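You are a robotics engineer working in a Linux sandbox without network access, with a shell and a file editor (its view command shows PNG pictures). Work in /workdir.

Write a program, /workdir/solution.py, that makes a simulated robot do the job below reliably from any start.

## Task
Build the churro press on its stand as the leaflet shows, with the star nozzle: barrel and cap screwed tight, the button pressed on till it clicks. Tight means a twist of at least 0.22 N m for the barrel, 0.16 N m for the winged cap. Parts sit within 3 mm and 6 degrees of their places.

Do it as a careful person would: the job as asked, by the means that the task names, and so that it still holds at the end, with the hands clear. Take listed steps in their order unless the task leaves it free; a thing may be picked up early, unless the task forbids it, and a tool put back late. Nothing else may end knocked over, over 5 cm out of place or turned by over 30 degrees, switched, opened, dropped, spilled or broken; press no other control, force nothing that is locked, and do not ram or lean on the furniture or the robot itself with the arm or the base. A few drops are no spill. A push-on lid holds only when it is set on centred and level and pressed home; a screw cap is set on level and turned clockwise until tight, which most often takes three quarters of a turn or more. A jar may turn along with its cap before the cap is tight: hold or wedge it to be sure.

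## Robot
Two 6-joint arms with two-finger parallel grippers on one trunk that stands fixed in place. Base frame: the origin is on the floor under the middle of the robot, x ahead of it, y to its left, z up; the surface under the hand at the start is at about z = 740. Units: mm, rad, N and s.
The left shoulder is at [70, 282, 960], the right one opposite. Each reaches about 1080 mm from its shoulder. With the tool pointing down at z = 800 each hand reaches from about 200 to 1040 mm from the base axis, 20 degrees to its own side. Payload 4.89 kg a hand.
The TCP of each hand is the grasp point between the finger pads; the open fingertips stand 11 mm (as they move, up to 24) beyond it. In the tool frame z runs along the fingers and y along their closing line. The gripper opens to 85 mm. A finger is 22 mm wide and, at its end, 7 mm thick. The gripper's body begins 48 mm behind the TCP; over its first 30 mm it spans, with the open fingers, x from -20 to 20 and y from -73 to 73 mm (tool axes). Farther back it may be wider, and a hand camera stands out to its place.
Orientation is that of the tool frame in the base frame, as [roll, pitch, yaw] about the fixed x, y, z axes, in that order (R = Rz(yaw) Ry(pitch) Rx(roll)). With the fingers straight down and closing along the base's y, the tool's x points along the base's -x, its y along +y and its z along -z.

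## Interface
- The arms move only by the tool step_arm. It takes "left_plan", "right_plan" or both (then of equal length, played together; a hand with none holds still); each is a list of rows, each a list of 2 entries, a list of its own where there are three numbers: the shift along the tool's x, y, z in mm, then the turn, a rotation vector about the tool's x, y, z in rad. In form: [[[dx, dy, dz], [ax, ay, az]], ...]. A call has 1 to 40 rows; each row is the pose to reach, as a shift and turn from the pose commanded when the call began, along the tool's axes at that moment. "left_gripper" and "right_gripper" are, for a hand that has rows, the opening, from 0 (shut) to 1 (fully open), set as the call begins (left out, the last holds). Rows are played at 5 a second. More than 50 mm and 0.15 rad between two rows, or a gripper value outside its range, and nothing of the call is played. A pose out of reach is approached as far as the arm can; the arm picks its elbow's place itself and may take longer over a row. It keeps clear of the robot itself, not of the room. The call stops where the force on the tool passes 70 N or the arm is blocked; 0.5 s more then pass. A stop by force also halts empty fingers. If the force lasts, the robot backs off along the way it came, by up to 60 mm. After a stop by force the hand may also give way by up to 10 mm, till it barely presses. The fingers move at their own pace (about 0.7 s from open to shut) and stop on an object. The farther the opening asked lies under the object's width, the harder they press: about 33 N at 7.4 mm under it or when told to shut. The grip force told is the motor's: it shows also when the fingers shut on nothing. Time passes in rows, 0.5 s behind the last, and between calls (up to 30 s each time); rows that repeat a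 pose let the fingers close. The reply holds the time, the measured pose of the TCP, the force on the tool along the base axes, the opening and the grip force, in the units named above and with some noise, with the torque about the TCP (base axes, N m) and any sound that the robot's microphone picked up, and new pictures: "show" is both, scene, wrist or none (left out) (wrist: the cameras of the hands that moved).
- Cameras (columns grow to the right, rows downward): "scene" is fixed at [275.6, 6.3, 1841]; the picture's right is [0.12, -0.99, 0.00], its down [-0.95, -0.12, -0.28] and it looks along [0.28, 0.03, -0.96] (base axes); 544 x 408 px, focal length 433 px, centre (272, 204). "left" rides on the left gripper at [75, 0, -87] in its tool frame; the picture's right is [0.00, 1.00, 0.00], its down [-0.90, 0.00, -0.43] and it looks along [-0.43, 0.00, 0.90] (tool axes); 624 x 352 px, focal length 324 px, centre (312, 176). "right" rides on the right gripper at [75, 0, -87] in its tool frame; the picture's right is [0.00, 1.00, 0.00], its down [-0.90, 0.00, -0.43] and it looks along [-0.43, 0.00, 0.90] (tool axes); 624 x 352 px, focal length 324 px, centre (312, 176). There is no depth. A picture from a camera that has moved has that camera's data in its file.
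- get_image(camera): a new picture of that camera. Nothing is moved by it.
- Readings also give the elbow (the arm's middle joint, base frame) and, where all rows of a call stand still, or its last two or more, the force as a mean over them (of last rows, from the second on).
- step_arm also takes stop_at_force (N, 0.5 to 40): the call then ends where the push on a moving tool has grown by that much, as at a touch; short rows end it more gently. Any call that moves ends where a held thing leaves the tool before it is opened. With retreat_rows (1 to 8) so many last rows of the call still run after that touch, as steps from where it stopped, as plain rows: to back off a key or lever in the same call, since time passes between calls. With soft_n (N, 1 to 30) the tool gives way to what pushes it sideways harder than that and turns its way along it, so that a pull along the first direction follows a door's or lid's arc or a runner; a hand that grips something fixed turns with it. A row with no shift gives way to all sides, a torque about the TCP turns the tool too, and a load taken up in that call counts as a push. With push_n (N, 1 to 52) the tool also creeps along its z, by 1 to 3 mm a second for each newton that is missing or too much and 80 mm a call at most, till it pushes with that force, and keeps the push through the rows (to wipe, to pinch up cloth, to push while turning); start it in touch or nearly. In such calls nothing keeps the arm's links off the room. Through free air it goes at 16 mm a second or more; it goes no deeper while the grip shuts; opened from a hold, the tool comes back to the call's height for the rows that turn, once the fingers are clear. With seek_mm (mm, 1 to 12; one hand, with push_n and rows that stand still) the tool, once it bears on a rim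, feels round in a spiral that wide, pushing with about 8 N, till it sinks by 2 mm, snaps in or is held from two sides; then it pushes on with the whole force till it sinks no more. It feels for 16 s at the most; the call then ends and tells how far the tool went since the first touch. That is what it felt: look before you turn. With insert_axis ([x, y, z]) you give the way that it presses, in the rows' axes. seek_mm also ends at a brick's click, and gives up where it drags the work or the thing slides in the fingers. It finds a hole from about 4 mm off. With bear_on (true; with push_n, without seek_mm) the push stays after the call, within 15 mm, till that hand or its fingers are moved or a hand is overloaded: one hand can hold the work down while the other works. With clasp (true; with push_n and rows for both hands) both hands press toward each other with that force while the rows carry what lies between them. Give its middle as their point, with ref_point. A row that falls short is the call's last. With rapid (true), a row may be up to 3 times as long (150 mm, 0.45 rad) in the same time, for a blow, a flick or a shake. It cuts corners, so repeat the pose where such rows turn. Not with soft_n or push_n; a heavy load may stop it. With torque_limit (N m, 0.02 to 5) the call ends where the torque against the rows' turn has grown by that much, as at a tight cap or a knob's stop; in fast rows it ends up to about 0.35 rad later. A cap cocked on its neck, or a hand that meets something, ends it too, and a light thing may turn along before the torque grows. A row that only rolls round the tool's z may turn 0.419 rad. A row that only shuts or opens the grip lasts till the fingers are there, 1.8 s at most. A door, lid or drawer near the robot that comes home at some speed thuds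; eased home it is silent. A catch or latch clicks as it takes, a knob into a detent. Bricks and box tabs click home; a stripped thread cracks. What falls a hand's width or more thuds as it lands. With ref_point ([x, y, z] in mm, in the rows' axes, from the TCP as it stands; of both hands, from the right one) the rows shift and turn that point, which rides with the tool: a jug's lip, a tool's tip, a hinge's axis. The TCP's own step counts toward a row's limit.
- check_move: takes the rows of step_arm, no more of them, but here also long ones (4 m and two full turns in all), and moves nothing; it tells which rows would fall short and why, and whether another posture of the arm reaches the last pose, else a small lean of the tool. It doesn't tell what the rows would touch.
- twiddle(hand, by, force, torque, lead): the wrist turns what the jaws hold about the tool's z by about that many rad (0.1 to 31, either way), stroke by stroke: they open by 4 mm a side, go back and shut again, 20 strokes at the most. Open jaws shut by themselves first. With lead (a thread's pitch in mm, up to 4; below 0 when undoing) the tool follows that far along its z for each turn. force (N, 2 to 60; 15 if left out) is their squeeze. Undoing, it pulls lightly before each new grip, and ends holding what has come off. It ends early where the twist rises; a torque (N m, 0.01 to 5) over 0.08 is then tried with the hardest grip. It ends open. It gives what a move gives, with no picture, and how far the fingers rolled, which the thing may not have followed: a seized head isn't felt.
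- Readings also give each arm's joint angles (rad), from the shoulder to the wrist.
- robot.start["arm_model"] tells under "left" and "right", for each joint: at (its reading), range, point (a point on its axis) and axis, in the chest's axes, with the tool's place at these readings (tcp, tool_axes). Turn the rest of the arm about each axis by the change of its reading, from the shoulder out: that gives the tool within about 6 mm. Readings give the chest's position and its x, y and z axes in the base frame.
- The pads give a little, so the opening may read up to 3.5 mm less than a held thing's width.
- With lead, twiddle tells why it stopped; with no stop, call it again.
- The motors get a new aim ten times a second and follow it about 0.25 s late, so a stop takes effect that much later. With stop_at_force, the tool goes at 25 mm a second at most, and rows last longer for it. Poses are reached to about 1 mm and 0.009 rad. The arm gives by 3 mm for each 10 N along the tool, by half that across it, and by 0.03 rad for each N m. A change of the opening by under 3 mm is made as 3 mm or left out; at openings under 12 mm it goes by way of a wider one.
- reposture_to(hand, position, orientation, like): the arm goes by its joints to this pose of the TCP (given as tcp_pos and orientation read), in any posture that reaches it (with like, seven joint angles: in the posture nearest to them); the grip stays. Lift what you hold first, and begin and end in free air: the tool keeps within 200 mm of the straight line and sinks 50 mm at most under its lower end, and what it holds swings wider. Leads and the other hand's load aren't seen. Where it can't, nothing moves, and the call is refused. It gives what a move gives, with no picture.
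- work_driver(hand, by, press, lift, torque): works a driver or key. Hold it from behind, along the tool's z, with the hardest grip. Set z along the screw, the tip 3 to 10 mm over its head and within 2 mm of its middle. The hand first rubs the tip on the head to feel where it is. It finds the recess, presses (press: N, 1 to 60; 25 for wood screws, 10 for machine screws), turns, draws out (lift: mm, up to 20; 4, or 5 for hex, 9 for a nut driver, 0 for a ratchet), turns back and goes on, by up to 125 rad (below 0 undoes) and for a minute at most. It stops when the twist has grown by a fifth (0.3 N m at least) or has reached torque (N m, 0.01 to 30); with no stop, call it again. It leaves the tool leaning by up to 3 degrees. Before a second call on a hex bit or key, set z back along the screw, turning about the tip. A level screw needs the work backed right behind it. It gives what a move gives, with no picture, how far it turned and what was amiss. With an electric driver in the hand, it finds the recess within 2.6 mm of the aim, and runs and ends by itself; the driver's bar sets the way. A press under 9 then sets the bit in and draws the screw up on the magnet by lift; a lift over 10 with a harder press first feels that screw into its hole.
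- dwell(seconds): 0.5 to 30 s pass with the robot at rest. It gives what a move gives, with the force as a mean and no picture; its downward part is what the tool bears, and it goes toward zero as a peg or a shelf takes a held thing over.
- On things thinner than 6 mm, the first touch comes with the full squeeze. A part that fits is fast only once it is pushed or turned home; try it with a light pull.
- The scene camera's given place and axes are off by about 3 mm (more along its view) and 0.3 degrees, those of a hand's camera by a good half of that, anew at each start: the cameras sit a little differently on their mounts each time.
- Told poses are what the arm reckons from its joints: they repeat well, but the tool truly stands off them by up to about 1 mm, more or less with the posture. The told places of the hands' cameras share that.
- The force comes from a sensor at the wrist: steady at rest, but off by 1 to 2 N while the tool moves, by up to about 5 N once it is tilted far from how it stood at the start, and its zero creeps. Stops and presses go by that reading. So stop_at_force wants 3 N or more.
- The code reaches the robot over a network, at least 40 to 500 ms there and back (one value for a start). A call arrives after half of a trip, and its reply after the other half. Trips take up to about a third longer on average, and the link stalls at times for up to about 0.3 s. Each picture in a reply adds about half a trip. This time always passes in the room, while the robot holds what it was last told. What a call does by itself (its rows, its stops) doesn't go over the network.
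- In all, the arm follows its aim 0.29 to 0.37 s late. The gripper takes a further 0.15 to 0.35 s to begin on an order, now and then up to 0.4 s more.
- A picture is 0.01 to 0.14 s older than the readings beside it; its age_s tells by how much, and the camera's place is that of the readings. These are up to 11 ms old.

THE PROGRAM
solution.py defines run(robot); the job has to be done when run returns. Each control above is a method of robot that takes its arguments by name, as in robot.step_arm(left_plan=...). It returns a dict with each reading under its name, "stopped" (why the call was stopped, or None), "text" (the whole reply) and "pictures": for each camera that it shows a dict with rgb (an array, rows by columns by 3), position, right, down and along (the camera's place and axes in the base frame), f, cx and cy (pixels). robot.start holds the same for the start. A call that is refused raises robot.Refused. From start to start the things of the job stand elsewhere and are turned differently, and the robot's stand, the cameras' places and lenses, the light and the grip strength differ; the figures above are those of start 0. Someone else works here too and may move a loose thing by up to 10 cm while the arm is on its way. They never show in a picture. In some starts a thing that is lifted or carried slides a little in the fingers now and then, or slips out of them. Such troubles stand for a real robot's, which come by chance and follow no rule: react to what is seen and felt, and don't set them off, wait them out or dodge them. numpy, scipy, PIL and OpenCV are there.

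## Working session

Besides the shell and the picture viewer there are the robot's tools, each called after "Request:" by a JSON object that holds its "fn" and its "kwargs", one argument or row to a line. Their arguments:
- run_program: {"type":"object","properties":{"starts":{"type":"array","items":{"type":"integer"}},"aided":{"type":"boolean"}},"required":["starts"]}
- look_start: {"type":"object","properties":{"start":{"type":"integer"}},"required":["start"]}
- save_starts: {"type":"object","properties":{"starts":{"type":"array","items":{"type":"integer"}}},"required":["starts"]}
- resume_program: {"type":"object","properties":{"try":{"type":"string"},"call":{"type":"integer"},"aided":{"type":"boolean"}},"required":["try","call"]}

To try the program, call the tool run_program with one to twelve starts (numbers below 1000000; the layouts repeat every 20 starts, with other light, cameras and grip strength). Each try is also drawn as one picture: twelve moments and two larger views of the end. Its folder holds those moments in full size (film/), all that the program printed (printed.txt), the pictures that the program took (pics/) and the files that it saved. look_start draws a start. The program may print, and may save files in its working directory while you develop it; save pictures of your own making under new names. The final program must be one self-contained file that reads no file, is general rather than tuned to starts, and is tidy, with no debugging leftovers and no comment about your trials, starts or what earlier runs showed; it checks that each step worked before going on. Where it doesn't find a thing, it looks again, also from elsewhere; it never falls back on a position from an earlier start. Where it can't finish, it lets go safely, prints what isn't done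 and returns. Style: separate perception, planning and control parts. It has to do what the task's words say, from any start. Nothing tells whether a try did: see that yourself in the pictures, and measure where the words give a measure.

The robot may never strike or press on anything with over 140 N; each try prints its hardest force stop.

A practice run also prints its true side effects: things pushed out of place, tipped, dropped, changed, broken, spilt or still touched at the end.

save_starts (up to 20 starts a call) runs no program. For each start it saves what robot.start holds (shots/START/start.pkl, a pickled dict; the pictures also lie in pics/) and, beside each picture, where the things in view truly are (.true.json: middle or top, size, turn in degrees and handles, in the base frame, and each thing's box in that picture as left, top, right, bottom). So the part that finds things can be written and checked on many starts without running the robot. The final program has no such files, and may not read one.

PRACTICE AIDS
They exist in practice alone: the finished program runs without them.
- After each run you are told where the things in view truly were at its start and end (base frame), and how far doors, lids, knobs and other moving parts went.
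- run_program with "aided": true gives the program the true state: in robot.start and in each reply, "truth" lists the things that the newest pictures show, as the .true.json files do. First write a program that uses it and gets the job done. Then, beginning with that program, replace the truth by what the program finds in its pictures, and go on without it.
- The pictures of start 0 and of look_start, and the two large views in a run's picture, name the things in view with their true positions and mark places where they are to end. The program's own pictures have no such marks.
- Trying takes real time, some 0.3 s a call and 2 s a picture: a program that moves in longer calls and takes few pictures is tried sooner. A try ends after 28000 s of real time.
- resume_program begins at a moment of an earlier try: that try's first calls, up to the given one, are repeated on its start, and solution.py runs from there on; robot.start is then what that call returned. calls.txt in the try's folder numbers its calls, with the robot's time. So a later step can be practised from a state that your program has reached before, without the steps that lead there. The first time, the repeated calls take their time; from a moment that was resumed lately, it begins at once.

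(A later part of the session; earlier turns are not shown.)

```bash
cd /workdir && cat src/p3b_plan.py
```

```text
class Terrain:
    """The height of whatever stands on each square millimetre, things being widened by a margin."""
    CORNER, SIZE = np.array([-100, -900]), (1800, 1500)

    def __init__(self, things, table, margin):
        self.heights = np.full(self.SIZE, table, np.float32)
        layers = [layer for part, pose in things for solid in part.solids
                  for layer in self.layers(place(pose, solid.corners), 1 if abs(pose[2, 2]) > 0.99 else 8)]
        for top, outline in sorted(layers, key=lambda layer: layer[0]):
            hull = cv2.convexHull(np.rint(outline - self.CORNER).astype(np.int32))
            cv2.fillConvexPoly(self.heights, hull, top)
            cv2.polylines(self.heights, [hull], True, top, 2 * margin)

    @staticmethod
    def layers(corners, count):
        """A convex body as level slabs, each a top height and the outline of all above its floor."""
        levels = np.linspace(corners[:, 2].min() - 1e-3, corners[:, 2].max(), count + 1)
        for floor, top in zip(levels, levels[1:]):
            above, below = corners[corners[:, 2] > floor], corners[corners[:, 2] <= floor][:, None]
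            cuts = above + (below - above) * ((above[:, 2] - floor) / (above[:, 2] - below[..., 2]))[..., None]
            yield float(top), np.vstack([above, cuts.reshape(-1, 3)])[:, :2]

    def under(self, points):
        x, y = np.moveaxis(np.rint(points[..., :2] - self.CORNER).astype(int), -1, 0)
        return self.heights[y.clip(0, self.SIZE[0] - 1), x.clip(0, self.SIZE[1] - 1)]

    def headroom(self, points):
        """For each set of points, how far it could sink before it met something."""
        return (points[..., 2] - self.under(points)).min(-1)


def piece_skin(corners, spacing=8.0):
    """Points over the surface of a piece of the hand."""
    block_ = corners[[0, 1, 3, 2, 4, 5, 7, 6]].reshape(2, 2, 2, 3)
    counts = [int(np.linalg.norm(np.diff(block_, axis=k), axis=-1).max() / spacing) + 2 for k in range(3)]
    shares = np.array(list(product(*(np.linspace(0, 1, count) for count in counts))))
    shares = shares[((shares == 0) | (shares == 1)).any(1)]
    return np.einsum("ni,nj,nk,ijkd->nd", *(np.column_stack([1 - s, s]) for s in shares.T), block_)


@lru_cache(maxsize=None)
def hand_points(gap):
    """Points over the whole hand, up to the wrist, in the tool frame."""
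    shaft = [Round(45, z, z + 1).rim(0, 24)[0] for z in range(-190, -99, 15)]
    return np.vstack([*map(piece_skin, finger_pieces(gap) + body_pieces()), *shaft])


BALL = 62 * unit(np.array([p for p in product(np.linspace(-1, 1, 5), repeat=3) if max(np.abs(p)) == 1 and p[2] <= 0]))


def arm_points(kinematics, tools, riding):
    """For each tool pose, the points that ride with the tool and the underside of wrist and forearm."""
    (elbow, first, second, third), _ = kinematics.joints(tools)
    middles = np.stack([(elbow + first) / 2, (elbow + 3 * first) / 4, first, (first + second) / 2, second, third], 1)
    return np.concatenate([riding @ tools[:, :3, :3].transpose(0, 2, 1) + tools[:, None, :3, 3],
                           (middles[:, :, None] + BALL).reshape(len(tools), -1, 3)], 1)


@dataclass(frozen=True)
class Hold:
    """A way for the pads to close on a part."""
    width: float  # of the part between the pads
    height: float  # of the spot on the part's axis that comes between them
    bite: float  # how far the fingertips go beyond that spot
    lean: float = 180  # how far the hand may lean from the part's axis, in degrees
    step: float = 15  # between the directions in which they may close, in degrees
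    phase: float = 0  # of the first of those directions, from the part's y
    aside: float = 0  # from the axis to the middle between the pads
    play: float = 14  # by which the fingers are opened more than the width

    @property
    def opening(self):
        return min(self.width + self.play, FULL_GAP)

    def grasps(self):
        """All poses of the tool in the part's frame that give this hold."""
        swings = [s for s in range(-180, 180, 15) if abs(s) <= self.lean]
        tip = turn(Y * np.pi) @ shift(Z * (self.bite - fingertip(self.width)))
        return np.array([turn(Z * spin * DEG) @ shift([0, self.aside, self.height]) @ turn(Y * swing * DEG) @ tip
                         for spin in np.arange(self.phase, self.phase + 360, self.step) for swing in swings])


# The hold by which each part is set into the press, and the height over its seat at which the
# hand's way down ends: on the start of a thread or of the catch, or with the fingers on the ring.
FITTING = {
    RING: (Hold(56, 20, 7, lean=0, step=60, phase=30), 0),
    STAR: (Hold(46, 10, 5, lean=0), 19),
    SEAL: (Hold(8.8, 5, 3.5, lean=0, aside=18.3, play=7.2), 12.5),
    BARREL: (Hold(47, 105, 10, lean=0), 7.5),
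    PLUNGER: (Hold(12, 152, 10, lean=45, play=24), 0),
    CAP: (Hold(55, 15, 8, lean=0, step=180), 6),
    HANDLE: (Hold(23.6, 11, 8, lean=0, step=180), 0),
    BUTTON: (Hold(24, 12, 8, lean=0), 1.5)}
# The holds by which a part is brought nearer or turned the right way up.
HANDLING = {
    STAND: [Hold(70.3, 26, 7, lean=0, step=60, phase=30), Hold(70.3, 27, 5, lean=30, step=60, phase=30)],
    RING: [Hold(56, 16, 7, step=60, phase=30), Hold(64.7, 14, 5, step=60), Hold(56, 24, 7, step=60, phase=30)],
    STAR: [Hold(46, 9, 4), Hold(46, 10, 2)],
    SEAL: [Hold(8.8, 5, 3.5, lean=15, aside=18.3, play=7.2)],
    BARREL: [Hold(47, 85, 11), Hold(47, 45, 11), Hold(47, 105, 10)],
    PLUNGER: [Hold(12, 100, 3, play=24), Hold(12, 152, 10, play=24)],
    CAP: [Hold(55, 14, 5, step=180, phase=phase) for phase in (0, -30, 30)],
    HANDLE: [Hold(23.6, 13, 4, step=180)],
    BUTTON: [Hold(24, 12, 3), Hold(24, 4, 3)]}


@dataclass
class Transfer:
    """A plan to take a part with one arm and to bring it to a pose."""
    side: str
    hold: Hold
    grasp: np.ndarray
    goal: np.ndarray
    into_press: bool


class Planner:
    """Chooses arms, grasps, free spots and paths from what the scene holds."""
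    CRUISE = 290.0  # height of an empty hand's TCP over the table
    LOOK_ASIDE = shift([-45, 0, 0])  # lets the camera see past a held part
    HOVER = 22.0

    def __init__(self, scene, kinematics):
        self.scene, self.kinematics = scene, kinematics

    def terrain(self, margin, *but):
        return Terrain(self.scene.things(*but), self.scene.table, margin)

    def station(self, side, x, y, heading=0.0):
        """A pose high over the table, the camera looking down and along the heading."""
        return upright([x, y, self.scene.table + 360], heading) @ turn(Y * np.pi)

    def lookout(self, side, point):
        """A pose at cruising height from which the camera looks at a point of the table."""
        kinematics = self.kinematics[side]
        outward = unit((point - kinematics.base) * [1, 1, 0])
        for back in range(105, 600, 20):
            spot = (point - back * outward) * [1, 1, 0] + Z * (self.scene.table + self.CRUISE)
            pose = kinematics.pose(spot, -Z, 0.0)
            if kinematics.reaches(pose):
                return pose
        return kinematics.pose(point * [1, 1, 0] + Z * (self.scene.table + self.CRUISE), -Z, np.pi / 2)

    def nearest_arm(self, point):
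        return min(self.kinematics, key=lambda side: np.linalg.norm(self.kinematics[side].base - point))

    def serves(self, side, point, height):
        kinematics = self.kinematics[side]
        return kinematics.reaches(kinematics.pose(np.array([*point[:2], self.scene.table + height]), -Z, 0.0))

    def builders(self, point):
        """The arms that can work on a press that stands at a point."""
        return [side for side in self.kinematics if self.serves(side, point, 300)]

    def route(self, side, start, goal, gap, load=None):
        """Poses from start to goal, or None. A load, a part and its pose in the hand, is kept low."""
        kinematics, scene = self.kinematics[side], self.scene
        riding, things = hand_points(round(gap)), scene.things()
        if load:
            riding = np.vstack([riding, place(load[1], np.vstack([load[0].corners, load[0].skin]))])
            things = scene.things(load[0])
        terrain = Terrain(things, scene.table, 18)
        shunned = np.array([pose[:2, 3] for part, pose in things if part in BYSTANDERS] or [[0, 0]])
        halfway = kinematics.blend(start, goal, 0.5)
        detours = [upright(np.zeros(3), k * np.pi / 4) @ shift(X * far) for far in (80, 160) for k in range(8)]
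        options = []
        for via in [halfway] + [shift(detour[:3, 3]) @ halfway for detour in detours]:
            path = np.array([start, *kinematics.between(start, via, 25, 0.14), *kinematics.between(via, goal, 25, 0.14)])
            need = path[:, 2, 3] - terrain.headroom(arm_points(kinematics, path, riding)) + (12 if load else 20)
            need[[0, -1]] = np.maximum(need[[0, -1]], (start[2, 3], goal[2, 3]))
            need = ndimage.maximum_filter1d(need, 3)
            hill = np.minimum(np.maximum.accumulate(need), np.maximum.accumulate(need[::-1])[::-1])
            for floor in [0] if load else scene.table + self.CRUISE - np.arange(0, 300, 40):
                path[:, 2, 3] = np.maximum(hill, floor)
                if kinematics.joints(path)[1].all():
                    steps = np.linalg.norm(np.diff(path[:, :3, 3], axis=0), axis=1)
                    near = np.linalg.norm(path[1:, None, :2, 3] - shunned, axis=2).min(1) < 80
                    risk = (path[1:, 2, 3] - scene.table) / 40 + 4 * near if load else 0
                    options.append((steps @ (1 + risk + 0 * steps) + (0 if load else -5 * floor), path))
                    break
            if options and not load and options[0][0] < 0 and floor == scene.table + self.CRUISE and via is halfway:
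                break
        return [*min(options, key=lambda option: option[0])[1], goal] if options else None

    def clear(self, side, terrain, part, pose, tool, hold):
        """Whether the open hand can come straight down to this tool pose round a part, and shut."""
        riding = np.vstack([hand_points(round(gap)) for gap in (hold.opening, hold.width)])
        if terrain.headroom(arm_points(self.kinematics[side], tool[None], riding))[0] < 1.0:
            return False
        way_down = place(tool, hand_points(round(hold.opening))) + np.arange(0, 200, 8)[:, None, None] * Z
        return part.distance(place(inverse(pose), way_down)).min() > 1.0

    def look_pose(self, part, pose, tool, hold):
        """The tool pose, raised until the open fingertips are clear above the part."""
        top = place(pose, part.corners)[:, 2].max()
        return raised(tool, max(top + self.HOVER - place(tool, Z * fingertip(hold.opening))[2], self.HOVER))

    def transfer(self, part, holds, goals, into_press=False, sides=None):
        """The cheapest way to take a part and bring it to one of the goals, or None."""
        pose, goals, options = self.scene.poses[part], np.array(goals), []
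        hover = self.scene.top() + self.HOVER - goals[0, 2, 3] if into_press else 40.0
        for side, hold in product(sides or self.kinematics, holds):
            kinematics, grasps = self.kinematics[side], hold.grasps()
            looks = np.array([self.look_pose(part, pose, pick, hold) for pick in pose @ grasps])
            pick_cost = self.strain(kinematics, pose @ grasps) + self.strain(kinematics, looks)
            grasps, pick_cost = grasps[np.isfinite(pick_cost)], pick_cost[np.isfinite(pick_cost)]
            picks, puts = pose @ grasps, goals[:, None] @ grasps
            overhead = raised(puts, hover)
            cost = pick_cost + self.strain(kinematics, puts) + self.strain(kinematics, overhead)
            if into_press:
                cost += 0.3 * self.strain(kinematics, self.beside(overhead))
            cost += np.linalg.norm(puts[..., :3, 3] - picks[:, :3, 3], axis=-1) / 60 + 0.2 * holds.index(hold)
            cost += 0.5 * np.abs(kinematics.twist(puts) - kinematics.twist(picks))
            cost += np.linalg.norm(pose[:3, 3] - kinematics.base) / 200
            options += [(cost[g, k], side, hold, k, grasps[k], goals[g]) for g, k in np.argwhere(np.isfinite(cost))]
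        terrain, pickable = self.terrain(3, part), {}
        for _, side, hold, k, grasp, goal in sorted(options, key=lambda option: option[0])[:4000]:
            if (side, hold, k) not in pickable:
                pickable[side, hold, k] = self.clear(side, terrain, part, pose, pose @ grasp, hold)
            if pickable[side, hold, k] and self.clear(side, terrain, part, goal, goal @ grasp, hold):
                return Transfer(side, hold, grasp, goal, into_press)
        return None

    def beside(self, tools):
        """Tool poses moved sideways so that the camera sees past a held part to what was under it."""
        moved = tools.copy()
        moved[..., :3, 3] -= 45 * unit(np.cross(tools[..., :3, 1], -Z))
        return moved

    @staticmethod
    def strain(kinematics, tools):
        """How awkward each tool pose is for an arm; infinite where it won't do."""
        reached = kinematics.joints(tools.reshape(-1, 4, 4))[1].reshape(tools.shape[:-2])
        lean = np.arccos(np.clip(-tools[..., 2, 2], -1, 1))
        fair = reached & (lean < 52 * DEG) & (np.abs(tools[..., 2, 1]) < 0.3)
        return np.where(fair, 3 * lean ** 2 + 2 * np.abs(tools[..., 2, 1]) + 0.02 * kinematics.twist(tools) ** 4, np.inf)

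    def fitting(self, part):
        """A transfer of a part straight into the press."""
        (hold, entry), seat = FITTING[part], self.scene.seat(part)
        step = part.period if part in KEYED else 15 * DEG
        goals = [raised(seat, entry + 2) @ turn(Z * yaw) for yaw in np.arange(0, 2 * np.pi - 0.01, step)]
        return self.transfer(part, [hold], goals, True, self.builders(seat[:3, 3]))

    def free_spots(self, part, radius, wanted):
        """Free spots of the table that pass a test, those nearest to the part first."""
        terrain, here = self.terrain(radius, part), place(self.scene.poses[part], part.middle)
        offsets = np.array(list(product(np.arange(-700, 701, 20), repeat=2)))
        spots = np.column_stack([here[:2] + offsets, np.full(len(offsets), self.scene.table)])
        spots = spots[(terrain.under(spots) < self.scene.table + 1) & (spots[:, 0] > 380) & (np.abs(spots[:, 1]) < 380)]
        return filter(wanted, spots[np.argsort(np.linalg.norm(spots - here, axis=1))])

    def relay(self, part):
        """A transfer of a part to a handy spot of the table, the right way up or nearer to it."""
        builders, tilt = self.builders(self.scene.poses[STAND][:3, 3]), tilt_of(self.scene.poses[part])
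        for rest in sorted((part.resting(r) for r in part.rests if tilt_of(r) < tilt + 0.5), key=tilt_of):
            rest = shift(-place(rest, part.middle) * [1, 1, 0]) @ rest
            radius = int(np.linalg.norm(place(rest, part.corners)[:, :2], axis=1).max()) + 40
            spots = self.free_spots(part, radius, lambda spot: any(self.serves(side, spot, 380) for side in builders))
            spins = np.arange(0, np.pi, part.period or 30 * DEG) if abs(rest[2, 2]) < 0.5 else [0]
            goals = [upright(spot + 4 * Z, yaw) @ rest @ turn(Z * spin) for spot in islice(spots, 0, 60, 6)
                     for yaw in np.arange(24) * 15 * DEG for spin in spins]
            plan = self.transfer(part, HANDLING[part], goals) if goals else None
            if plan:
                return plan
        return None

    def stand_move(self):
        """A transfer of the stand, unturned, to the nearest spot where the press can be built."""
        pose = self.scene.poses[STAND]
        spots = self.free_spots(STAND, 85, lambda spot: any(self.serves(side, spot, 325) for side in self.kinematics))
        goals = [upright(spot + 2 * Z, yaw_of(pose)) for spot in islice(spots, 40)]
        return self.transfer(STAND, HANDLING[STAND], goals) if goals else None

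    def room_to_turn(self, side, tool, axis, sense, gap):
        """How far the hand can turn about an upright axis, anticlockwise (1) or clockwise (-1)."""
        kinematics, angles = self.kinematics[side], np.arange(1, 72) * 5 * DEG
        tools = np.array([nudged(tool, np.r_[0, 0, 0, Z * sense * angle], axis) for angle in angles])
        headroom = self.terrain(10, *self.scene.built, *self.on_axis(axis)).headroom(arm_points(kinematics, tools, hand_points(round(gap))))
        fine = kinematics.joints(tools)[1] & (headroom > 10)
        return 5 * DEG * np.argmin(np.append(fine, False))

    def on_axis(self, axis):
        return [part for part, pose in self.scene.things() if np.linalg.norm(pose[:2, 3] - axis[:2]) < 10]
```

```bash
cd /workdir && cat src/p4_control.py src/p5_job.py
```

```text
# ======================================================================================
# Control: one arm with its gripper and camera
# ======================================================================================

class Mishap(Exception):
    """A step went otherwise than planned."""


class Arm:
    """Moves one hand through poses of the base frame, and keeps its latest readings."""
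    ROWS = 20
    SLOP = np.repeat([0.6, 0.005], 3)  # by how much a pose is reached otherwise than commanded

    def __init__(self, robot, side):
        self.robot, self.side = robot, side
        self.kinematics = Kinematics(robot.start["arm_model"][side], np.array(robot.start["chest position"]))
        self.read(robot.start)
        self.aim = self.pose
        self.pictures = [robot.start["pictures"][side]]
        self.mount = told_mount(self.pictures[0], self.pose)
        self.held_width = None
        self.heard = ""

    def read(self, reply):
        self.reply, self.gap = reply, reply[f"{self.side}_finger_gap"]
        self.pose = shift(reply[f"{self.side}_tcp_pos"])
        self.pose[:3, :3] = Rotation.from_euler("xyz", reply[f"{self.side}_orientation"]).as_matrix()
        self.twisting = reply[f"{self.side}_wrist_torque"][2]

    def play(self, poses, gap=None, **options):
        """Play poses as rows. Returns why they were cut short, or None."""
        if gap is not None:
            options[f"{self.side}_gripper"] = gap / FULL_GAP
        for first in range(0, len(poses), self.ROWS):
            batch = np.array(poses[first:first + self.ROWS])
            options[f"{self.side}_plan"] = [[row[:3, 3].tolist(), rotvec_of(row).tolist()] for row in inverse(self.aim) @ batch]
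            try:
                self.read(self.robot.step_arm(**options))
            except self.robot.Refused as refusal:
                raise Mishap(f"a move was refused: {refusal}") from None
            lag = np.r_[batch[-1, :3, 3] - self.pose[:3, 3], rotvec_of(batch[-1] @ inverse(self.pose))]
            self.aim = nudged(self.pose, np.clip(lag, -self.SLOP, self.SLOP), self.pose[:3, 3])
            stop = self.reply["stopped"]
            self.heard += self.reply["text"].partition("heard")[2]
            if self.held_width and ("left the tool" in (stop or "") or self.gap < self.held_width / 2):
                self.held_width = None
                raise Mishap("it slipped out of the fingers")
            if stop:
                return stop
        return None

    def rows(self, goals, step):
        poses = [self.aim]
        for goal in goals:
            poses += self.kinematics.between(poses[-1], goal, step, 0.14)
        return poses[1:]

    def move(self, *goals, step=30.0, gap=None):
        """Go straight from goal to goal through free air."""
        stop = self.play(self.rows(goals, step), gap)
        if stop or np.linalg.norm(self.pose[:3, 3] - goals[-1][:3, 3]) > 8:
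            raise Mishap(f"the arm didn't get where it was sent: {stop or 'it fell short'}")

    def touch(self, goal, force=4.0, step=2.0):
        """Go slowly towards a goal. Returns whether something was met on the way."""
        return self.play(self.rows([goal], step), stop_at_force=force) is not None

    def push(self, force, seek=None):
        """Push straight down; with seek, feel round that far for an opening first."""
        options = {"seek_mm": seek, "insert_axis": (-self.aim[2, :3]).tolist()} if seek else {}
        self.play([self.aim] * 8, push_n=force, **options)

    def screw(self, axis, angle, step, **options):
        """Turn clockwise about an upright axis. Returns how far the hand turned."""
        start, count = self.pose, int(np.ceil(abs(angle) / step))
        twist = self.kinematics.twist(start)
        self.play([nudged(self.aim, np.r_[0, 0, 0, -Z * angle * (k + 1) / count], axis) for k in range(count)], **options)
        return twist - self.kinematics.twist(self.pose)

    def shut(self, width):
        """Close on something of about this width."""
        self.play([self.aim] * 6, gap=0.0)
        if not width - 4.5 < self.gap < width + 2.5:
            raise Mishap(f"the fingers closed to {self.gap:.0f} mm instead of {width:.0f}")
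        self.held_width = width

    def open(self, gap):
        self.held_width = None
        self.play([self.aim] * 4, gap=gap)

    def wait(self, seconds):
        self.read(self.robot.dwell(seconds=seconds))

    def picture(self):
        self.play([self.aim], show="wrist")
        return self.reply["pictures"][self.side]

    def look(self):
        picture = self.picture()
        return View(picture, self.mount, self.pose, self.gap)

    def calibrate(self):
        """Measure the camera's true place on the open fingers. Returns whether they were made out."""
        self.pictures.append(self.picture())
        mount, match = true_mount(self.pictures, self.mount)
        if match > 0.45:
            self.mount = mount
        return match > 0.45


# ======================================================================================
# The job
# ======================================================================================

# How far each thread turns, and the twist to give it: safely over the 0.22 and 0.16 N m asked for.
THREADS = {BARREL: (5 * np.pi, 0.34), CAP: (4 * np.pi, 0.26)}
CLICK_FORCE = 20.0


class Job:
    """Takes the parts one by one, and sees that each is home before it goes on."""
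    STEPS = 24  # the most that is spent on one part
    # Where the left hand looks from, as x, y and heading in degrees; the right one mirrors it.
    PARKING = (330, 400, 0)
    STATIONS = [(350, 200, 0), (560, 200, 0), (770, 200, 0)]
    MORE_STATIONS = [(700, 430, -90), (430, 450, -90), (520, 200, -150), (450, 200, 90), (700, 200, 90)]

    def __init__(self, robot):
        self.arms = {side: Arm(robot, side) for side in ("left", "right")}
        self.scene = Scene()
        self.planner = Planner(self.scene, {side: arm.kinematics for side, arm in self.arms.items()})
        self.arm = self.arms["right"]  # the one at work; the other is parked
        self.plan = self.in_hand = None  # while a part is held
        self.fastened = set()

    # ---- getting about

    def go(self, goal, gap=FULL_GAP):
        """Bring the empty hand to a pose, over everything."""
        path = self.planner.route(self.arm.side, self.arm.aim, goal, FULL_GAP)
        if path is None:
            raise Mishap("no way was found for the hand")
        self.arm.move(*path, step=45, gap=gap)

    def carry(self, part, goal):
        path = self.planner.route(self.arm.side, self.arm.aim, goal, self.arm.gap, (part, self.in_hand))
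        if path is None:
            raise Mishap("no way was found to carry it")
        self.arm.move(*path)

    def go_to_station(self, x, y, heading):
        sign = 1 if self.arm.side == "left" else -1
        self.go(self.planner.station(self.arm.side, x, sign * y, sign * heading * DEG))

    def use(self, side):
        if side != self.arm.side:
            self.go_to_station(*self.PARKING)
            self.arm = self.arms[side]

    # ---- looking

    def survey(self):
        """Calibrate both cameras and find everything on the table."""
        views = []
        for side in self.arms:
            self.use(side)
            for station in (self.STATIONS[0], *self.MORE_STATIONS):
                self.go_to_station(*station)
                if self.arm.calibrate():
                    break
            for station in self.STATIONS:
                self.go_to_station(*station)
                views.append(self.arm.look())
        self.scene.take_stock(views)
        self.search(*self.scene.missing())

    def search(self, *parts):
        """Look from all round the table until these things are found."""
        sides = sorted(self.arms, key=lambda side: side != self.arm.side)
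        for stations, side in product((self.STATIONS, self.MORE_STATIONS), sides):
            for station in stations:
                if all(part in self.scene.poses for part in parts):
                    return
                self.use(side)
                self.go_to_station(*station)
                self.scene.take_stock([self.arm.look()])

    def locate(self, part, near=None):
        """Look where a part should be and, if it isn't there, everywhere."""
        if near is None and part in self.scene.poses:
            near = place(self.scene.poses[part], part.middle)
        if near is not None:
            self.go(self.planner.lookout(self.arm.side, near))
            if self.scene.find(part, [self.arm.look()]):
                return
        self.scene.poses.pop(part, None)
        self.search(part)
        if part not in self.scene.poses:
            raise Failure(f"the {part.name} is nowhere to be seen")

    # ---- taking and putting down

    def take(self, part, choose):
        """Pick a part up, for the transfer that `choose` plans from where it lies."""
        plan = choose()
        self.use(plan.side if plan else self.planner.nearest_arm(self.scene.poses[part][:3, 3]))
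        self.locate(part)
        for _ in range(4):
            plan, expected = choose(), self.scene.poses[part]
            if plan is None:
                raise Mishap("no way was found to take it")
            self.use(plan.side)
            self.go(self.planner.look_pose(part, expected, expected @ plan.grasp, plan.hold))
            if not self.scene.find(part, [self.arm.look()]):
                self.locate(part)
            elif alike(part, expected, self.scene.poses[part]):
                return self.grasp(part, plan)
        raise Mishap("it doesn't lie still")

    def grasp(self, part, plan):
        arm, pose = self.arm, self.scene.poses[part]
        tool = pose @ plan.grasp
        arm.move(self.planner.look_pose(part, pose, tool, plan.hold), gap=plan.hold.opening)
        if arm.touch(tool, force=6, step=5) and arm.pose[2, 3] > tool[2, 3] + 2:
            raise Mishap("the fingers met something on their way down")
        arm.move(tool)
        arm.shut(plan.hold.width)
        self.plan, self.in_hand = plan, inverse(arm.pose) @ pose
        self.in_hand[1, 3] = inverse(plan.grasp)[1, 3]
        if not self.is_started(part):
            arm.move(raised(arm.aim, 12 if part is not STAND else 5), step=10)
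            self.check_hand(part)

    def check_hand(self, part, notice=0.0):
        """Measure how the part lies in the fingers, heeding changes over `notice`. Returns the view."""
        view = self.arm.look()
        in_hand = measure_in_hand(part, self.in_hand, view, self.scene.things(part))
        if in_hand is None:
            raise Mishap("it doesn't lie in the fingers as it should")
        if np.linalg.norm(place(in_hand, part.corners) - place(self.in_hand, part.corners), axis=1).max() > notice:
            self.in_hand = in_hand
        return view

    def tool_for(self, pose):
        return pose @ inverse(self.in_hand)

    def release(self, part):
        """Open the fingers and draw the hand straight up off the part."""
        arm, hold, pose = self.arm, self.plan.hold, self.arm.pose @ self.in_hand
        self.scene.poses[part], self.plan = pose, None
        arm.open(hold.opening)
        arm.move(self.planner.look_pose(part, pose, arm.aim, hold), step=15)

    def put_down(self, part):
        goal = self.plan.goal
        self.carry(part, self.tool_for(raised(goal, 8)))
        self.check_hand(part)
        self.arm.move(self.tool_for(raised(goal, 5)))
        self.arm.touch(self.tool_for(part.resting(goal, self.scene.table - 4)), force=4 if part is not STAND else 15)
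        self.release(part)

    # ---- fitting

    def over_seat(self, part, clearance):
        """The tool pose that holds the part right over its seat, so far above the press."""
        seat = like(self.scene.seat(part), self.plan.goal, part.period if part in KEYED else 0)
        return self.tool_for(raised(seat, self.scene.top() + clearance - seat[2, 3]))

    def line_up(self, part):
        """Bring the held part right over its seat, measuring both from close by."""
        self.scene.poses.pop(part, None)
        self.carry(part, self.planner.beside(self.over_seat(part, Planner.HOVER)))
        view = self.check_hand(part)
        guides = {RING: (), CAP: (BARREL, PLUNGER)}.get(part, (GOES_ON[part],))
        if not self.scene.measure_press(guides, view, [(part, view.tool @ self.in_hand)]):
            self.carry(part, self.planner.lookout(self.arm.side, self.scene.poses[STAND][:3, 3]))
            self.scene.find(STAND, [self.arm.look()])
            raise Mishap("the press isn't where it was")
        self.arm.move(self.over_seat(part, Planner.HOVER), self.over_seat(part, 9), step=15)
        self.check_hand(part, notice=1.5)
        self.arm.move(self.over_seat(part, 5))

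    def height(self, part):
        """Of the held part over its seat."""
        return (self.arm.pose @ self.in_hand)[2, 3] - self.scene.seat(part)[2, 3]

    def lower(self, part):
        """Let the held part down into the press, feeling for the opening if it meets a rim."""
        arm, entry = self.arm, FITTING[part][1]
        if part in (STAR, SEAL):
            entry = self.height(part) + self.scene.top() - place(arm.pose, Z * fingertip(arm.gap))[2]
        for attempt in range(3):
            if attempt:
                arm.push(8, seek=3)
            if arm.touch(raised(arm.aim, entry - 6 - self.height(part))) and self.height(part) < entry + 3:
                return
        raise Mishap("it doesn't go in")

    def is_started(self, part):
        """Whether the held part sits on the start of its thread or catch, or deeper."""
        return part in (*THREADS, BUTTON) and self.scene.sits(part, self.arm.pose @ self.in_hand, FITTING[part][1] + 2.5)

    def set_in(self, part):
        """Lower the held part into the press, fasten it if it needs that, let go and look."""
        if not self.is_started(part):
            self.line_up(part)
            self.lower(part)
        if part in THREADS:
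            self.screw_tight(part)
        if part is BUTTON:
            self.click()
        self.release(part)
        self.inspect(part)

    def screw_tight(self, part):
        """Turn stroke by stroke, slowly near the end, until the hand at rest feels the twist."""
        arm, axis, (whole, tight) = self.arm, self.scene.seat(part)[:3, 3], THREADS[part]
        start, zero, turned, stopped = self.height(part), arm.twisting, 0.0, False
        while (twist := arm.twisting - zero) < tight:
            if turned > 2 * np.pi and start - self.height(part) < 1.2:
                arm.move(raised(arm.aim, 20), step=5)
                raise Mishap("its thread doesn't take")
            if turned > whole + 2 * np.pi:
                raise Failure(f"the {part.name} turns without getting tight")
            room, left = self.planner.room_to_turn(arm.side, arm.aim, axis, -1, arm.gap), whole - turned
            if room < 10 * DEG:
                self.regrip(part, axis)
            elif stopped or twist > 0.07:
                turned += arm.screw(axis, 0.02 if twist < 0.07 else 0.01, 0.02)
            else:
                angle, step = (left - 0.4, 0.14) if left > 0.5 else (0.6, 0.015)
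                turned += arm.screw(axis, min(angle, room), step, push_n=4, torque_limit=0.15)
            stopped = arm.reply["stopped"]
        self.fastened.add(part)

    def regrip(self, part, axis):
        """Let go, turn the hand back as far as there is room, and take hold again."""
        arm, hold, pose = self.arm, self.plan.hold, self.arm.pose @ self.in_hand
        arm.open(hold.opening)
        arm.move(raised(arm.aim, 14 if part is CAP else 1))
        room = self.planner.room_to_turn(arm.side, arm.aim, axis, 1, arm.gap)
        back = (room + 0.01) // (hold.step * DEG) * hold.step * DEG
        if not back:
            raise Mishap("there is no room to turn it")
        arm.screw(axis, -back, 0.14)
        z = max((pose @ self.plan.grasp)[2, 3], self.scene.top() - PALM + 4)
        tool = upright([*axis[:2], z], yaw_of(arm.aim) + np.pi) @ turn(Y * np.pi)
        arm.move(tool, step=8)
        arm.shut(hold.width)
        self.in_hand = inverse(arm.pose) @ upright([*axis[:2], pose[2, 3]], yaw_of(pose))

    def click(self):
        self.arm.heard = ""
        self.arm.push(CLICK_FORCE)
        if "snap" in self.arm.heard or "click" in self.arm.heard:
            self.fastened.add(BUTTON)

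    def inspect(self, part):
        """See how a part sits that was let go of on the press."""
        self.arm.move(self.arm.aim, gap=FULL_GAP)
        if not self.scene.measure_on_press(part, self.arm.look(), (0, FITTING[part][1] / 2)):
            self.locate(part)

    def is_home(self, part):
        return self.scene.sits(part, self.scene.poses[part], 2.5) and (part in self.fastened or part not in (*THREADS, BUTTON))

    # ---- the whole

    def work(self, part, done, choose):
        """Take and place a part, and recover from mishaps, until it is as it should be."""
        for _ in range(self.STEPS):
            try:
                if self.plan:
                    (self.set_in if self.plan.into_press else self.put_down)(part)
                elif part not in self.scene.poses:
                    self.locate(part)
                elif done():
                    return
                else:
                    self.take(part, choose)
            except Mishap as mishap:
                print(f"{part.name}: {mishap}; trying again")
                self.recover(part)
        raise Failure(f"the {part.name} couldn't be put in place")

    def recover(self, part):
        if self.plan and not self.arm.held_width:
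            spot, self.plan = place(self.arm.pose @ self.in_hand, part.middle), None
            self.scene.poses.pop(part, None)
            self.arm.wait(2)
            self.locate(part, spot)

    def build(self):
        scene, planner = self.scene, self.planner
        self.survey()
        self.work(STAND, lambda: planner.builders(scene.poses[STAND][:3, 3]), planner.stand_move)
        for part in PRESS[1:]:
            self.work(part, lambda: self.is_home(part), lambda: planner.fitting(part) or planner.relay(part))
            scene.built.append(part)
        self.go_to_station(*self.PARKING)


class Failure(Exception):
    """The job can't be finished."""


def run(robot):
    job = Job(robot)
    job.build()
```

```bash
cd /workdir && cat mk.sh dev/log.py dev/rv.py dev/show.py
```

```text
#!/bin/bash
# mk.sh [final]: assemble solution.py
cd /workdir
if [ "$1" = final ]; then cat src/p*.py > solution.py; else cat src/p*.py dev/log.py $1 > solution.py; fi
python3 -c "import ast;ast.parse(open('solution.py').read())" && wc -l solution.py


# ---- dev logging
import time as _time, pickle as _pickle, traceback as _tb
np.set_printoptions(precision=1, suppress=True, linewidth=200)
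NAMES = {'churro press stand': STAND, 'nozzle ring': RING, 'star nozzle': STAR, 'white seal': SEAL, 'barrel': BARREL, 'plunger': PLUNGER,
         'winged cap': CAP, 'wooden handle': HANDLE, 'black button': BUTTON, 'seal rest': SEAL_REST, 'round nozzle': ROUND_NOZZLE, 'square nozzle': SQUARE_NOZZLE}
G = dict(n=0, pics=0, truth={}, job=None, t=0, shots=[], moved={})
def _say(*a): print(f"[{G['n']} p{G['pics']} t{G['t']:.0f}]", *a)
def _err(part, pose):
    t = G['truth'].get(part)
    if not t: return ''
    return f"err{place(pose, part.middle) - t['centre']} tilt{np.degrees(tilt_of(pose)):.0f}/{t['tilt']}"
class _Robot:
    def __init__(s, r): s.r = r; s.start = r.start; s.Refused = r.Refused
    def __getattr__(s, k):
        f = getattr(s.r, k)
        def call(**kw):
            if G['n'] > 900: raise RuntimeError('too many calls')
            o = f(**kw); G['n'] += 1; G['t'] = o.get('t', G['t'])
            if o.get('pictures'):
                G['pics'] += 1
                job = G['job']
                for t in o.get('truth') or []:
                    p = NAMES.get(t['name'])
                    if not p: continue
                    old = G['truth'].get(p)
                    if old and p is not G.get('part') and p not in job.scene.built[1:] and np.linalg.norm(np.subtract(old['centre'], t['centre'])) > 4: _say('  OTHER MOVED', p.name, old['centre'], t['centre'])
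                    G['truth'][p] = t
            x = o['text'].partition('heard')[2].split('\n')[0]
            st = (o['stopped'] or '').split(';')[0]
            if x or (st and 'as was asked' not in st and 'amount asked' not in st) or 'seek_mm' in kw:
                _say('  !', st, x, ' | '.join(l for l in o['text'].split('\n') if not l.startswith(('t:', 'left', 'right', 'chest')))[:200] if 'seek_mm' in kw else '')
            return o
        return call
def _wrap(cls, name, after):
    f = getattr(cls, name) if isinstance(cls, type) else globals()[name]
    def g(*a, **k):
        t0 = _time.process_time(); r = f(*a, **k); G['dt'] = _time.process_time() - t0
        after(r, *a, **k); return r
    if isinstance(cls, type): setattr(cls, name, g)
    else: globals()[name] = g
def _keep(kind, part, views, **kw):
    G['shots'].append(dict(kind=kind, part=part.name, n=G['n'], pics=[v.number for v in views], truth=G['truth'].get(part), **kw))
_look = Arm.look
def _look2(s):
    v = _look(s); v.number = G['pics']
    G.setdefault('views', {})[v.number] = dict(pic={**s.reply['pictures'][s.side], 'rgb': cv2.imencode('.png', s.reply['pictures'][s.side]['rgb'])[1]}, mount=s.mount, tool=s.pose, gap=s.gap,
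        things={p.name: q for p, q in G['job'].scene.poses.items()}, built=[p.name for p in G['job'].scene.built], truth=s.reply.get('truth'), table=G['job'].scene.table,
        part=G['part'].name if G.get('part') else None, in_hand=G['job'].in_hand if G['job'].plan else None)
    return v
Arm.look = _look2
def _sc(s, part, view, held=()): return agreement(part, s.poses[part], view, [*s.things(part), *held])[0] if part in s.poses else -1
_wrap(Scene, 'find', lambda r, s, part, views: len(views) == 1 and _say(' find', part.name, r, f"{_sc(s, part, views[0]):.2f}", _err(part, s.poses[part]) if r else '', f"{G['dt']:.1f}s"))
_wrap(Scene, 'take_stock', lambda r, s, views: _say('stock missing', [p.name for p in s.missing()], 'rest' if SEAL_REST in s.poses else 'NOREST', f"{G['dt']:.1f}s",
      [(p.name, _err(p, q)) for p, q in s.poses.items() if p in G['truth'] and np.linalg.norm(place(q, p.middle) - G['truth'][p]['centre']) > 6],
      'standyaw', round(np.degrees(yaw_of(s.poses[STAND]))) if STAND in s.poses else None, G['truth'].get(STAND, {}).get('yaw')))
_wrap(Scene, 'measure_press', lambda r, s, parts, view, held: _say(' base', r, *[f"{p.name} {_sc(s, p, view, held):.2f} {_err(p, s.poses[p])}" for p in (STAND, *parts)]))
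_wrap(Scene, 'measure_on_press', lambda r, s, part, view, h: _say(' seated', part.name, r, f"{_sc(s, part, view):.2f}", s.poses[part][:3, 3] - s.seat(part)[:3, 3] if r else '', _err(part, s.poses[part]) if r else ''))
def _ih(r, part, in_hand, view, others):
    if r is None: return _say(' hand NONE')
    d = r @ inverse(in_hand)
    _say(' hand', f"{agreement(part, view.tool @ r, view, others)[0]:.2f}", 'd', r[:3, 3] - in_hand[:3, 3], np.degrees(rotvec_of(d)), _err(part, view.tool @ r))
_wrap(None, 'measure_in_hand', _ih)
_wrap(Planner, 'transfer', lambda r, s, part, *a, **k: _say(' plan', r and (r.side, r.into_press, 'lean%.0f' % np.degrees(np.arccos(-(s.scene.poses[part] @ r.grasp)[2, 2].clip(-1, 1))), r.goal[:3, 3]), f"{G['dt']:.1f}s"))
_wrap(Arm, 'shut', lambda r, s, w: _say(' shut', s.gap, s.reply[s.side + '_grasp_force']))
_wrap(Arm, 'touch', lambda r, s, goal, **k: G['job'].plan and _say(' touch', r, 'h%.1f' % G['job'].height(G['part']) if G['job'].plan.into_press else 'z%.1f' % (s.pose @ G['job'].in_hand)[2, 3], np.array(s.reply[s.side + '_wrist_force'])))
_wrap(Arm, 'screw', lambda r, s, axis, angle, step, **k: angle > 0 and _say(' screw %.2f/%.2f' % (r, angle), 'M', s.twisting, 'h%.1f' % G['job'].height(G['part']), np.array(s.reply[s.side + '_wrist_force']), 'STOP' if s.reply['stopped'] else ''))
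_wrap(Arm, 'push', lambda r, s, *a, **k: G['job'].plan and _say(' push', a, k, 'h%.1f' % G['job'].height(G['part'])))
_wrap(Arm, 'calibrate', lambda r, s: r or _say('CALIBRATION FAILED', s.side))
_work = Job.work
def _work2(s, part, *a): G['part'] = part; _say('==', part.name); return _work(s, part, *a)
Job.work = _work2
_init = Job.__init__
def _init2(s, robot): G['job'] = s; _init(s, robot)
Job.__init__ = _init2
_run = run
def run(robot):
    try: _run(_Robot(robot))
    except Exception: _tb.print_exc(file=__import__('sys').stdout)
    _pickle.dump(G.get('views'), open('views.pkl', 'wb'))
    _say('END', 'built', len(G['job'].scene.built), 'cpu %.0f' % _time.process_time())
# replay stored views: exec this, then V=load(run); v,things,e=view(V,n)
import sys,time,glob,pickle,cv2,numpy as np
for f in sorted(glob.glob('/workdir/src/p[123]*.py')): exec(compile(open(f).read(),f,'exec'))
np.set_printoptions(precision=2,suppress=True,linewidth=170)
PARTS={p.name:p for p in (*PRESS,*BYSTANDERS,LEAFLET)}
TN={'churro press stand':STAND,'nozzle ring':RING,'star nozzle':STAR,'white seal':SEAL,'barrel':BARREL,'plunger':PLUNGER,'winged cap':CAP,'wooden handle':HANDLE,'black button':BUTTON,'seal rest':SEAL_REST,'round nozzle':ROUND_NOZZLE,'square nozzle':SQUARE_NOZZLE}
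def load(run): return pickle.load(open(glob.glob(f'/workdir/runs/{run}*/views.pkl')[0],'rb'))
def view(V,n):
    e=V[n]; pic={**e['pic'],'rgb':cv2.imdecode(e['pic']['rgb'],1)}
    things={PARTS[k]:q for k,q in e['things'].items()}
    if e['in_hand'] is not None: things[PARTS[e['part']]]=e['tool']@e['in_hand']
    return View(pic,e['mount'],e['tool'],e['gap']),things,e
def scene_of(e):
    s=Scene(); s.poses={PARTS[k]:q for k,q in e['things'].items()}; s.built=[PARTS[k] for k in e['built']]; s.table=e['table']; return s
def truth(e): return {TN[t['name']]:t for t in e['truth'] or [] if t['name'] in TN}
def draw(view,items,centre=None,size=(624,352),zoom=1,gain=130,others=()):
    im=np.clip(view.colour*gain,0,255).astype(np.uint8)[:,:,::-1].copy(); im[view.clear==0,0]=120
    c=view.project(centre) if centre is not None else view.centre
    h=size if isinstance(size,tuple) else (size,size)
    o=c-np.array(h)/2
    A=np.array([[zoom,0,-o[0]*zoom],[0,zoom,-o[1]*zoom]],float)
    out=cv2.warpAffine(im,A,(int(h[0]*zoom),int(h[1]*zoom)),flags=cv2.INTER_CUBIC)
    for part,pose in items:
        t=Trace(part,pose,view,[o_ for o_ in list(items)+list(others) if o_[0] is not part])
        if len(t.points)<3: continue
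        pts,sl,off,w=t.match(pose,1.0)
        for p,ww in zip(view.project(pts),w):
            cv2.circle(out,tuple(np.round((p-o)*zoom*16).astype(int)),int(16*(1.2 if zoom>1.5 else 0.6)),(0,255,0) if ww>0.25 else (255,0,255),-1,cv2.LINE_AA,4)
    return out[::-1,::-1].copy()
def sheet(ims,cols,out='/workdir/tmp/a.png'):
    ims=list(ims)
    while len(ims)%cols: ims.append(np.zeros_like(ims[0]))
    cv2.imwrite(out,np.vstack([np.hstack(ims[k:k+cols]) for k in range(0,len(ims),cols)]))
exec(open('/workdir/dev/rv.py').read())
V=load(sys.argv[1]); ims=[]
for n in map(int,sys.argv[2:]):
    v,T,e=view(V,n); im=draw(v,list(T.items())); cv2.putText(im,str(n),(5,345),0,.6,(0,255,255),2); ims.append(im)
sheet(ims,2 if len(ims)>1 else 1)
```

```bash
cd /workdir && ls runs && tail -n 120 runs/020*/printed.txt | cut -c1-220; ls runs/020*/ runs/020*/film
```

```text
002_start2
003_start2
004_start2
005_start2
006_start2
007_start2
008_start2
009_start2
010_start2
011_start2
012_start2
013_start2
014_start2
015_start0
016_start0
016_start1
017_start23
017_start24
017_start26
017_start28
017_start29
017_start31
017_start32
017_start33
017_start34
017_start36
017_start37
017_start39
018_start0
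019_start0
020_start0
[292 p67 t639]  find stand False 0.11  0.1s
wooden handle: the press isn't where it was; trying again
[294 p68 t643]  hand 0.62 d [-0. -0.  0.] [-0. -0.  0.] err[-0.1 -0.5  0.7] tilt0/0
[294 p68 t643]  base False stand 0.38 err[-0.1 -0.8  0.6] tilt0/0 plunger 0.04 err[-0.5 -1.1  0.4] tilt0/0
[296 p69 t648]  find stand False 0.09  0.2s
wooden handle: the press isn't where it was; trying again
[298 p70 t652]  hand 0.63 d [-0. -0.  6.] [ 0.  -0.1  0. ] err[ 0.1 -0.3  0.4] tilt0/1
[298 p70 t652]  base False stand 0.39 err[ 0.3 -1.1  0.8] tilt0/0 plunger 0.04 err[-0.2 -1.4  0.6] tilt0/0
[300 p71 t656]  find stand False 0.12  0.1s
wooden handle: the press isn't where it was; trying again
[302 p72 t660]  hand 0.62 d [ 0.1 -0.  -0.1] [ 0.   0.1 -0. ] err[-0.2 -0.3  0.7] tilt0/0
[302 p72 t660]  base False stand 0.41 err[ 0.2 -0.5  0.5] tilt0/0 plunger 0.05 err[-0.3 -0.8  0.3] tilt0/0
[304 p73 t664]  find stand False 0.09  0.2s
wooden handle: the press isn't where it was; trying again
[306 p74 t669]  hand 0.62 d [ 0.1 -0.   0. ] [ 0.  -0.1  0. ] err[ 0.2 -0.1  0.7] tilt0/0
[306 p74 t669]  base False stand 0.40 err[ 0.1 -0.6  0.7] tilt0/0 plunger 0.05 err[-0.3 -0.9  0.5] tilt0/0
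[308 p75 t673]  find stand False 0.09  0.2s
wooden handle: the press isn't where it was; trying again
[309 p75 t677]   ! stopped in row 10 (left hand): the held thing left the tool : thud 
wooden handle: it slipped out of the fingers; trying again
[312 p76 t683]  find wooden handle False -1.00  0.0s
[314 p77 t686]  find wooden handle True 0.56 err[ 0.7 -4.6 -0.2] tilt90/90 0.2s
[314 p77 t686] stock missing [] rest 0.2s [] standyaw -74 -74.0
[314 p77 t686]  plan None 0.0s
[314 p77 t686]  plan None 0.0s
[314 p77 t686]  plan None 0.0s
[317 p78 t694]  find wooden handle True 0.60 err[-0.3 -0.6 -0.1] tilt90/90 0.2s
[317 p78 t694]  plan None 0.0s
[317 p78 t694]  plan None 0.0s
[317 p78 t694]  plan None 0.0s
wooden handle: no way was found to take it; trying again
[317 p78 t694]  plan None 0.0s
[317 p78 t694]  plan None 0.0s
[317 p78 t694]  plan None 0.0s
[319 p79 t697]  find wooden handle True 0.61 err[-0.2 -0.5 -0.1] tilt90/90 0.2s
[319 p79 t697]  plan None 0.0s
[319 p79 t697]  plan None 0.0s
[319 p79 t697]  plan None 0.0s
wooden handle: no way was found to take it; trying again
[319 p79 t697]  plan None 0.0s
[319 p79 t697]  plan None 0.0s
[319 p79 t697]  plan None 0.0s
[321 p80 t700]  find wooden handle True 0.62 err[-0.1 -0.3 -0. ] tilt90/90 0.2s
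[321 p80 t700]  plan None 0.0s
[321 p80 t700]  plan None 0.0s
[321 p80 t700]  plan None 0.0s
wooden handle: no way was found to take it; trying again
[321 p80 t700]  plan None 0.0s
[321 p80 t700]  plan None 0.0s
[321 p80 t700]  plan None 0.0s
[323 p81 t703]  find wooden handle True 0.62 err[ 0.2 -0.3 -0.1] tilt90/90 0.2s
[323 p81 t703]  plan None 0.0s
[323 p81 t703]  plan None 0.0s
[323 p81 t703]  plan None 0.0s
wooden handle: no way was found to take it; trying again
[323 p81 t703]  plan None 0.0s
[323 p81 t703]  plan None 0.0s
[323 p81 t703]  plan None 0.0s
[325 p82 t707]  find wooden handle True 0.63 err[ 0.2 -0.3 -0.1] tilt90/90 0.2s
[325 p82 t707]  plan None 0.0s
[325 p82 t707]  plan None 0.0s
[325 p82 t707]  plan None 0.0s
wooden handle: no way was found to take it; trying again
[325 p82 t707]  plan None 0.0s
[325 p82 t707]  plan None 0.0s
[325 p82 t707]  plan None 0.0s
[327 p83 t710]  find wooden handle True 0.63 err[ 0.2 -0.3 -0.1] tilt90/90 0.2s
[327 p83 t710]  plan None 0.0s
[327 p83 t710]  plan None 0.0s
[327 p83 t710]  plan None 0.0s
wooden handle: no way was found to take it; trying again
[327 p83 t710]  plan None 0.0s
[327 p83 t710]  plan None 0.0s
[327 p83 t710]  plan None 0.0s
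[329 p84 t713]  find wooden handle True 0.63 err[ 0.2 -0.3 -0.1] tilt90/90 0.2s
[329 p84 t713]  plan None 0.0s
[329 p84 t713]  plan None 0.0s
[329 p84 t713]  plan None 0.0s
wooden handle: no way was found to take it; trying again
[329 p84 t713]  plan None 0.0s
[329 p84 t713]  plan None 0.0s
[329 p84 t713]  plan None 0.0s
[331 p85 t716]  find wooden handle True 0.63 err[ 0.2 -0.3 -0.1] tilt90/90 0.1s
[331 p85 t716]  plan None 0.0s
[331 p85 t716]  plan None 0.0s
[331 p85 t716]  plan None 0.0s
wooden handle: no way was found to take it; trying again
[331 p85 t716]  plan None 0.0s
[331 p85 t716]  plan None 0.0s
[331 p85 t716]  plan None 0.0s
[333 p86 t719]  find wooden handle True 0.63 err[ 0.2 -0.3 -0.1] tilt90/90 0.2s
[333 p86 t719]  plan None 0.0s
[333 p86 t719]  plan None 0.0s
[333 p86 t719]  plan None 0.0s
wooden handle: no way was found to take it; trying again
[333 p86 t719]  plan None 0.0s
[333 p86 t719]  plan None 0.0s
[333 p86 t719]  plan None 0.0s
[335 p87 t722]  find wooden handle True 0.63 err[ 0.2 -0.3 -0.1] tilt90/90 0.2s
[335 p87 t722]  plan None 0.0s
[335 p87 t722]  plan None 0.0s
[335 p87 t722]  plan None 0.0s
wooden handle: no way was found to take it; trying again
Traceback (most recent call last):
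  File "solution.py", line 1635, in run
    try: _run(_Robot(robot))
         ~~~~^^^^^^^^^^^^^^^
  File "solution.py", line 1556, in run
    job.build()
    ~~~~~~~~~^^
  File "solution.py", line 1545, in build
    self.work(part, lambda: self.is_home(part), lambda: planner.fitting(part) or planner.relay(part))
    ~~~~~~~~~^^^^^^^^^^^^^^^^^^^^^^^^^^^^^^^^^^^^^^^^^^^^^^^^^^^^^^^^^^^^^^^^^^^^^^^^^^^^^^^^^^^^^^^^
  File "solution.py", line 1628, in _work2
    def _work2(s, part, *a): G['part'] = part; _say('==', part.name); return _work(s, part, *a)
                                                                             ~~~~~^^^^^^^^^^^^^
  File "solution.py", line 1531, in work
    raise Failure(f"the {part.name} couldn't be put in place")
<run_path>.Failure: the wooden handle couldn't be put in place
[335 p87 t722] END built 7 cpu 48
runs/020_start0/:
calls.txt
film
film.png
pics
printed.txt
solution.py
views.pkl

runs/020_start0/film:
00_0s.png
01_26s.png
02_72s.png
03_98s.png
04_127s.png
05_162s.png
06_232s.png
07_295s.png
08_369s.png
09_464s.png
10_642s.png
11_723s.png
```

```bash
cd /workdir && python3 dev/show.py 020 46 52 50 51 && echo ok
```

```text
ok
```

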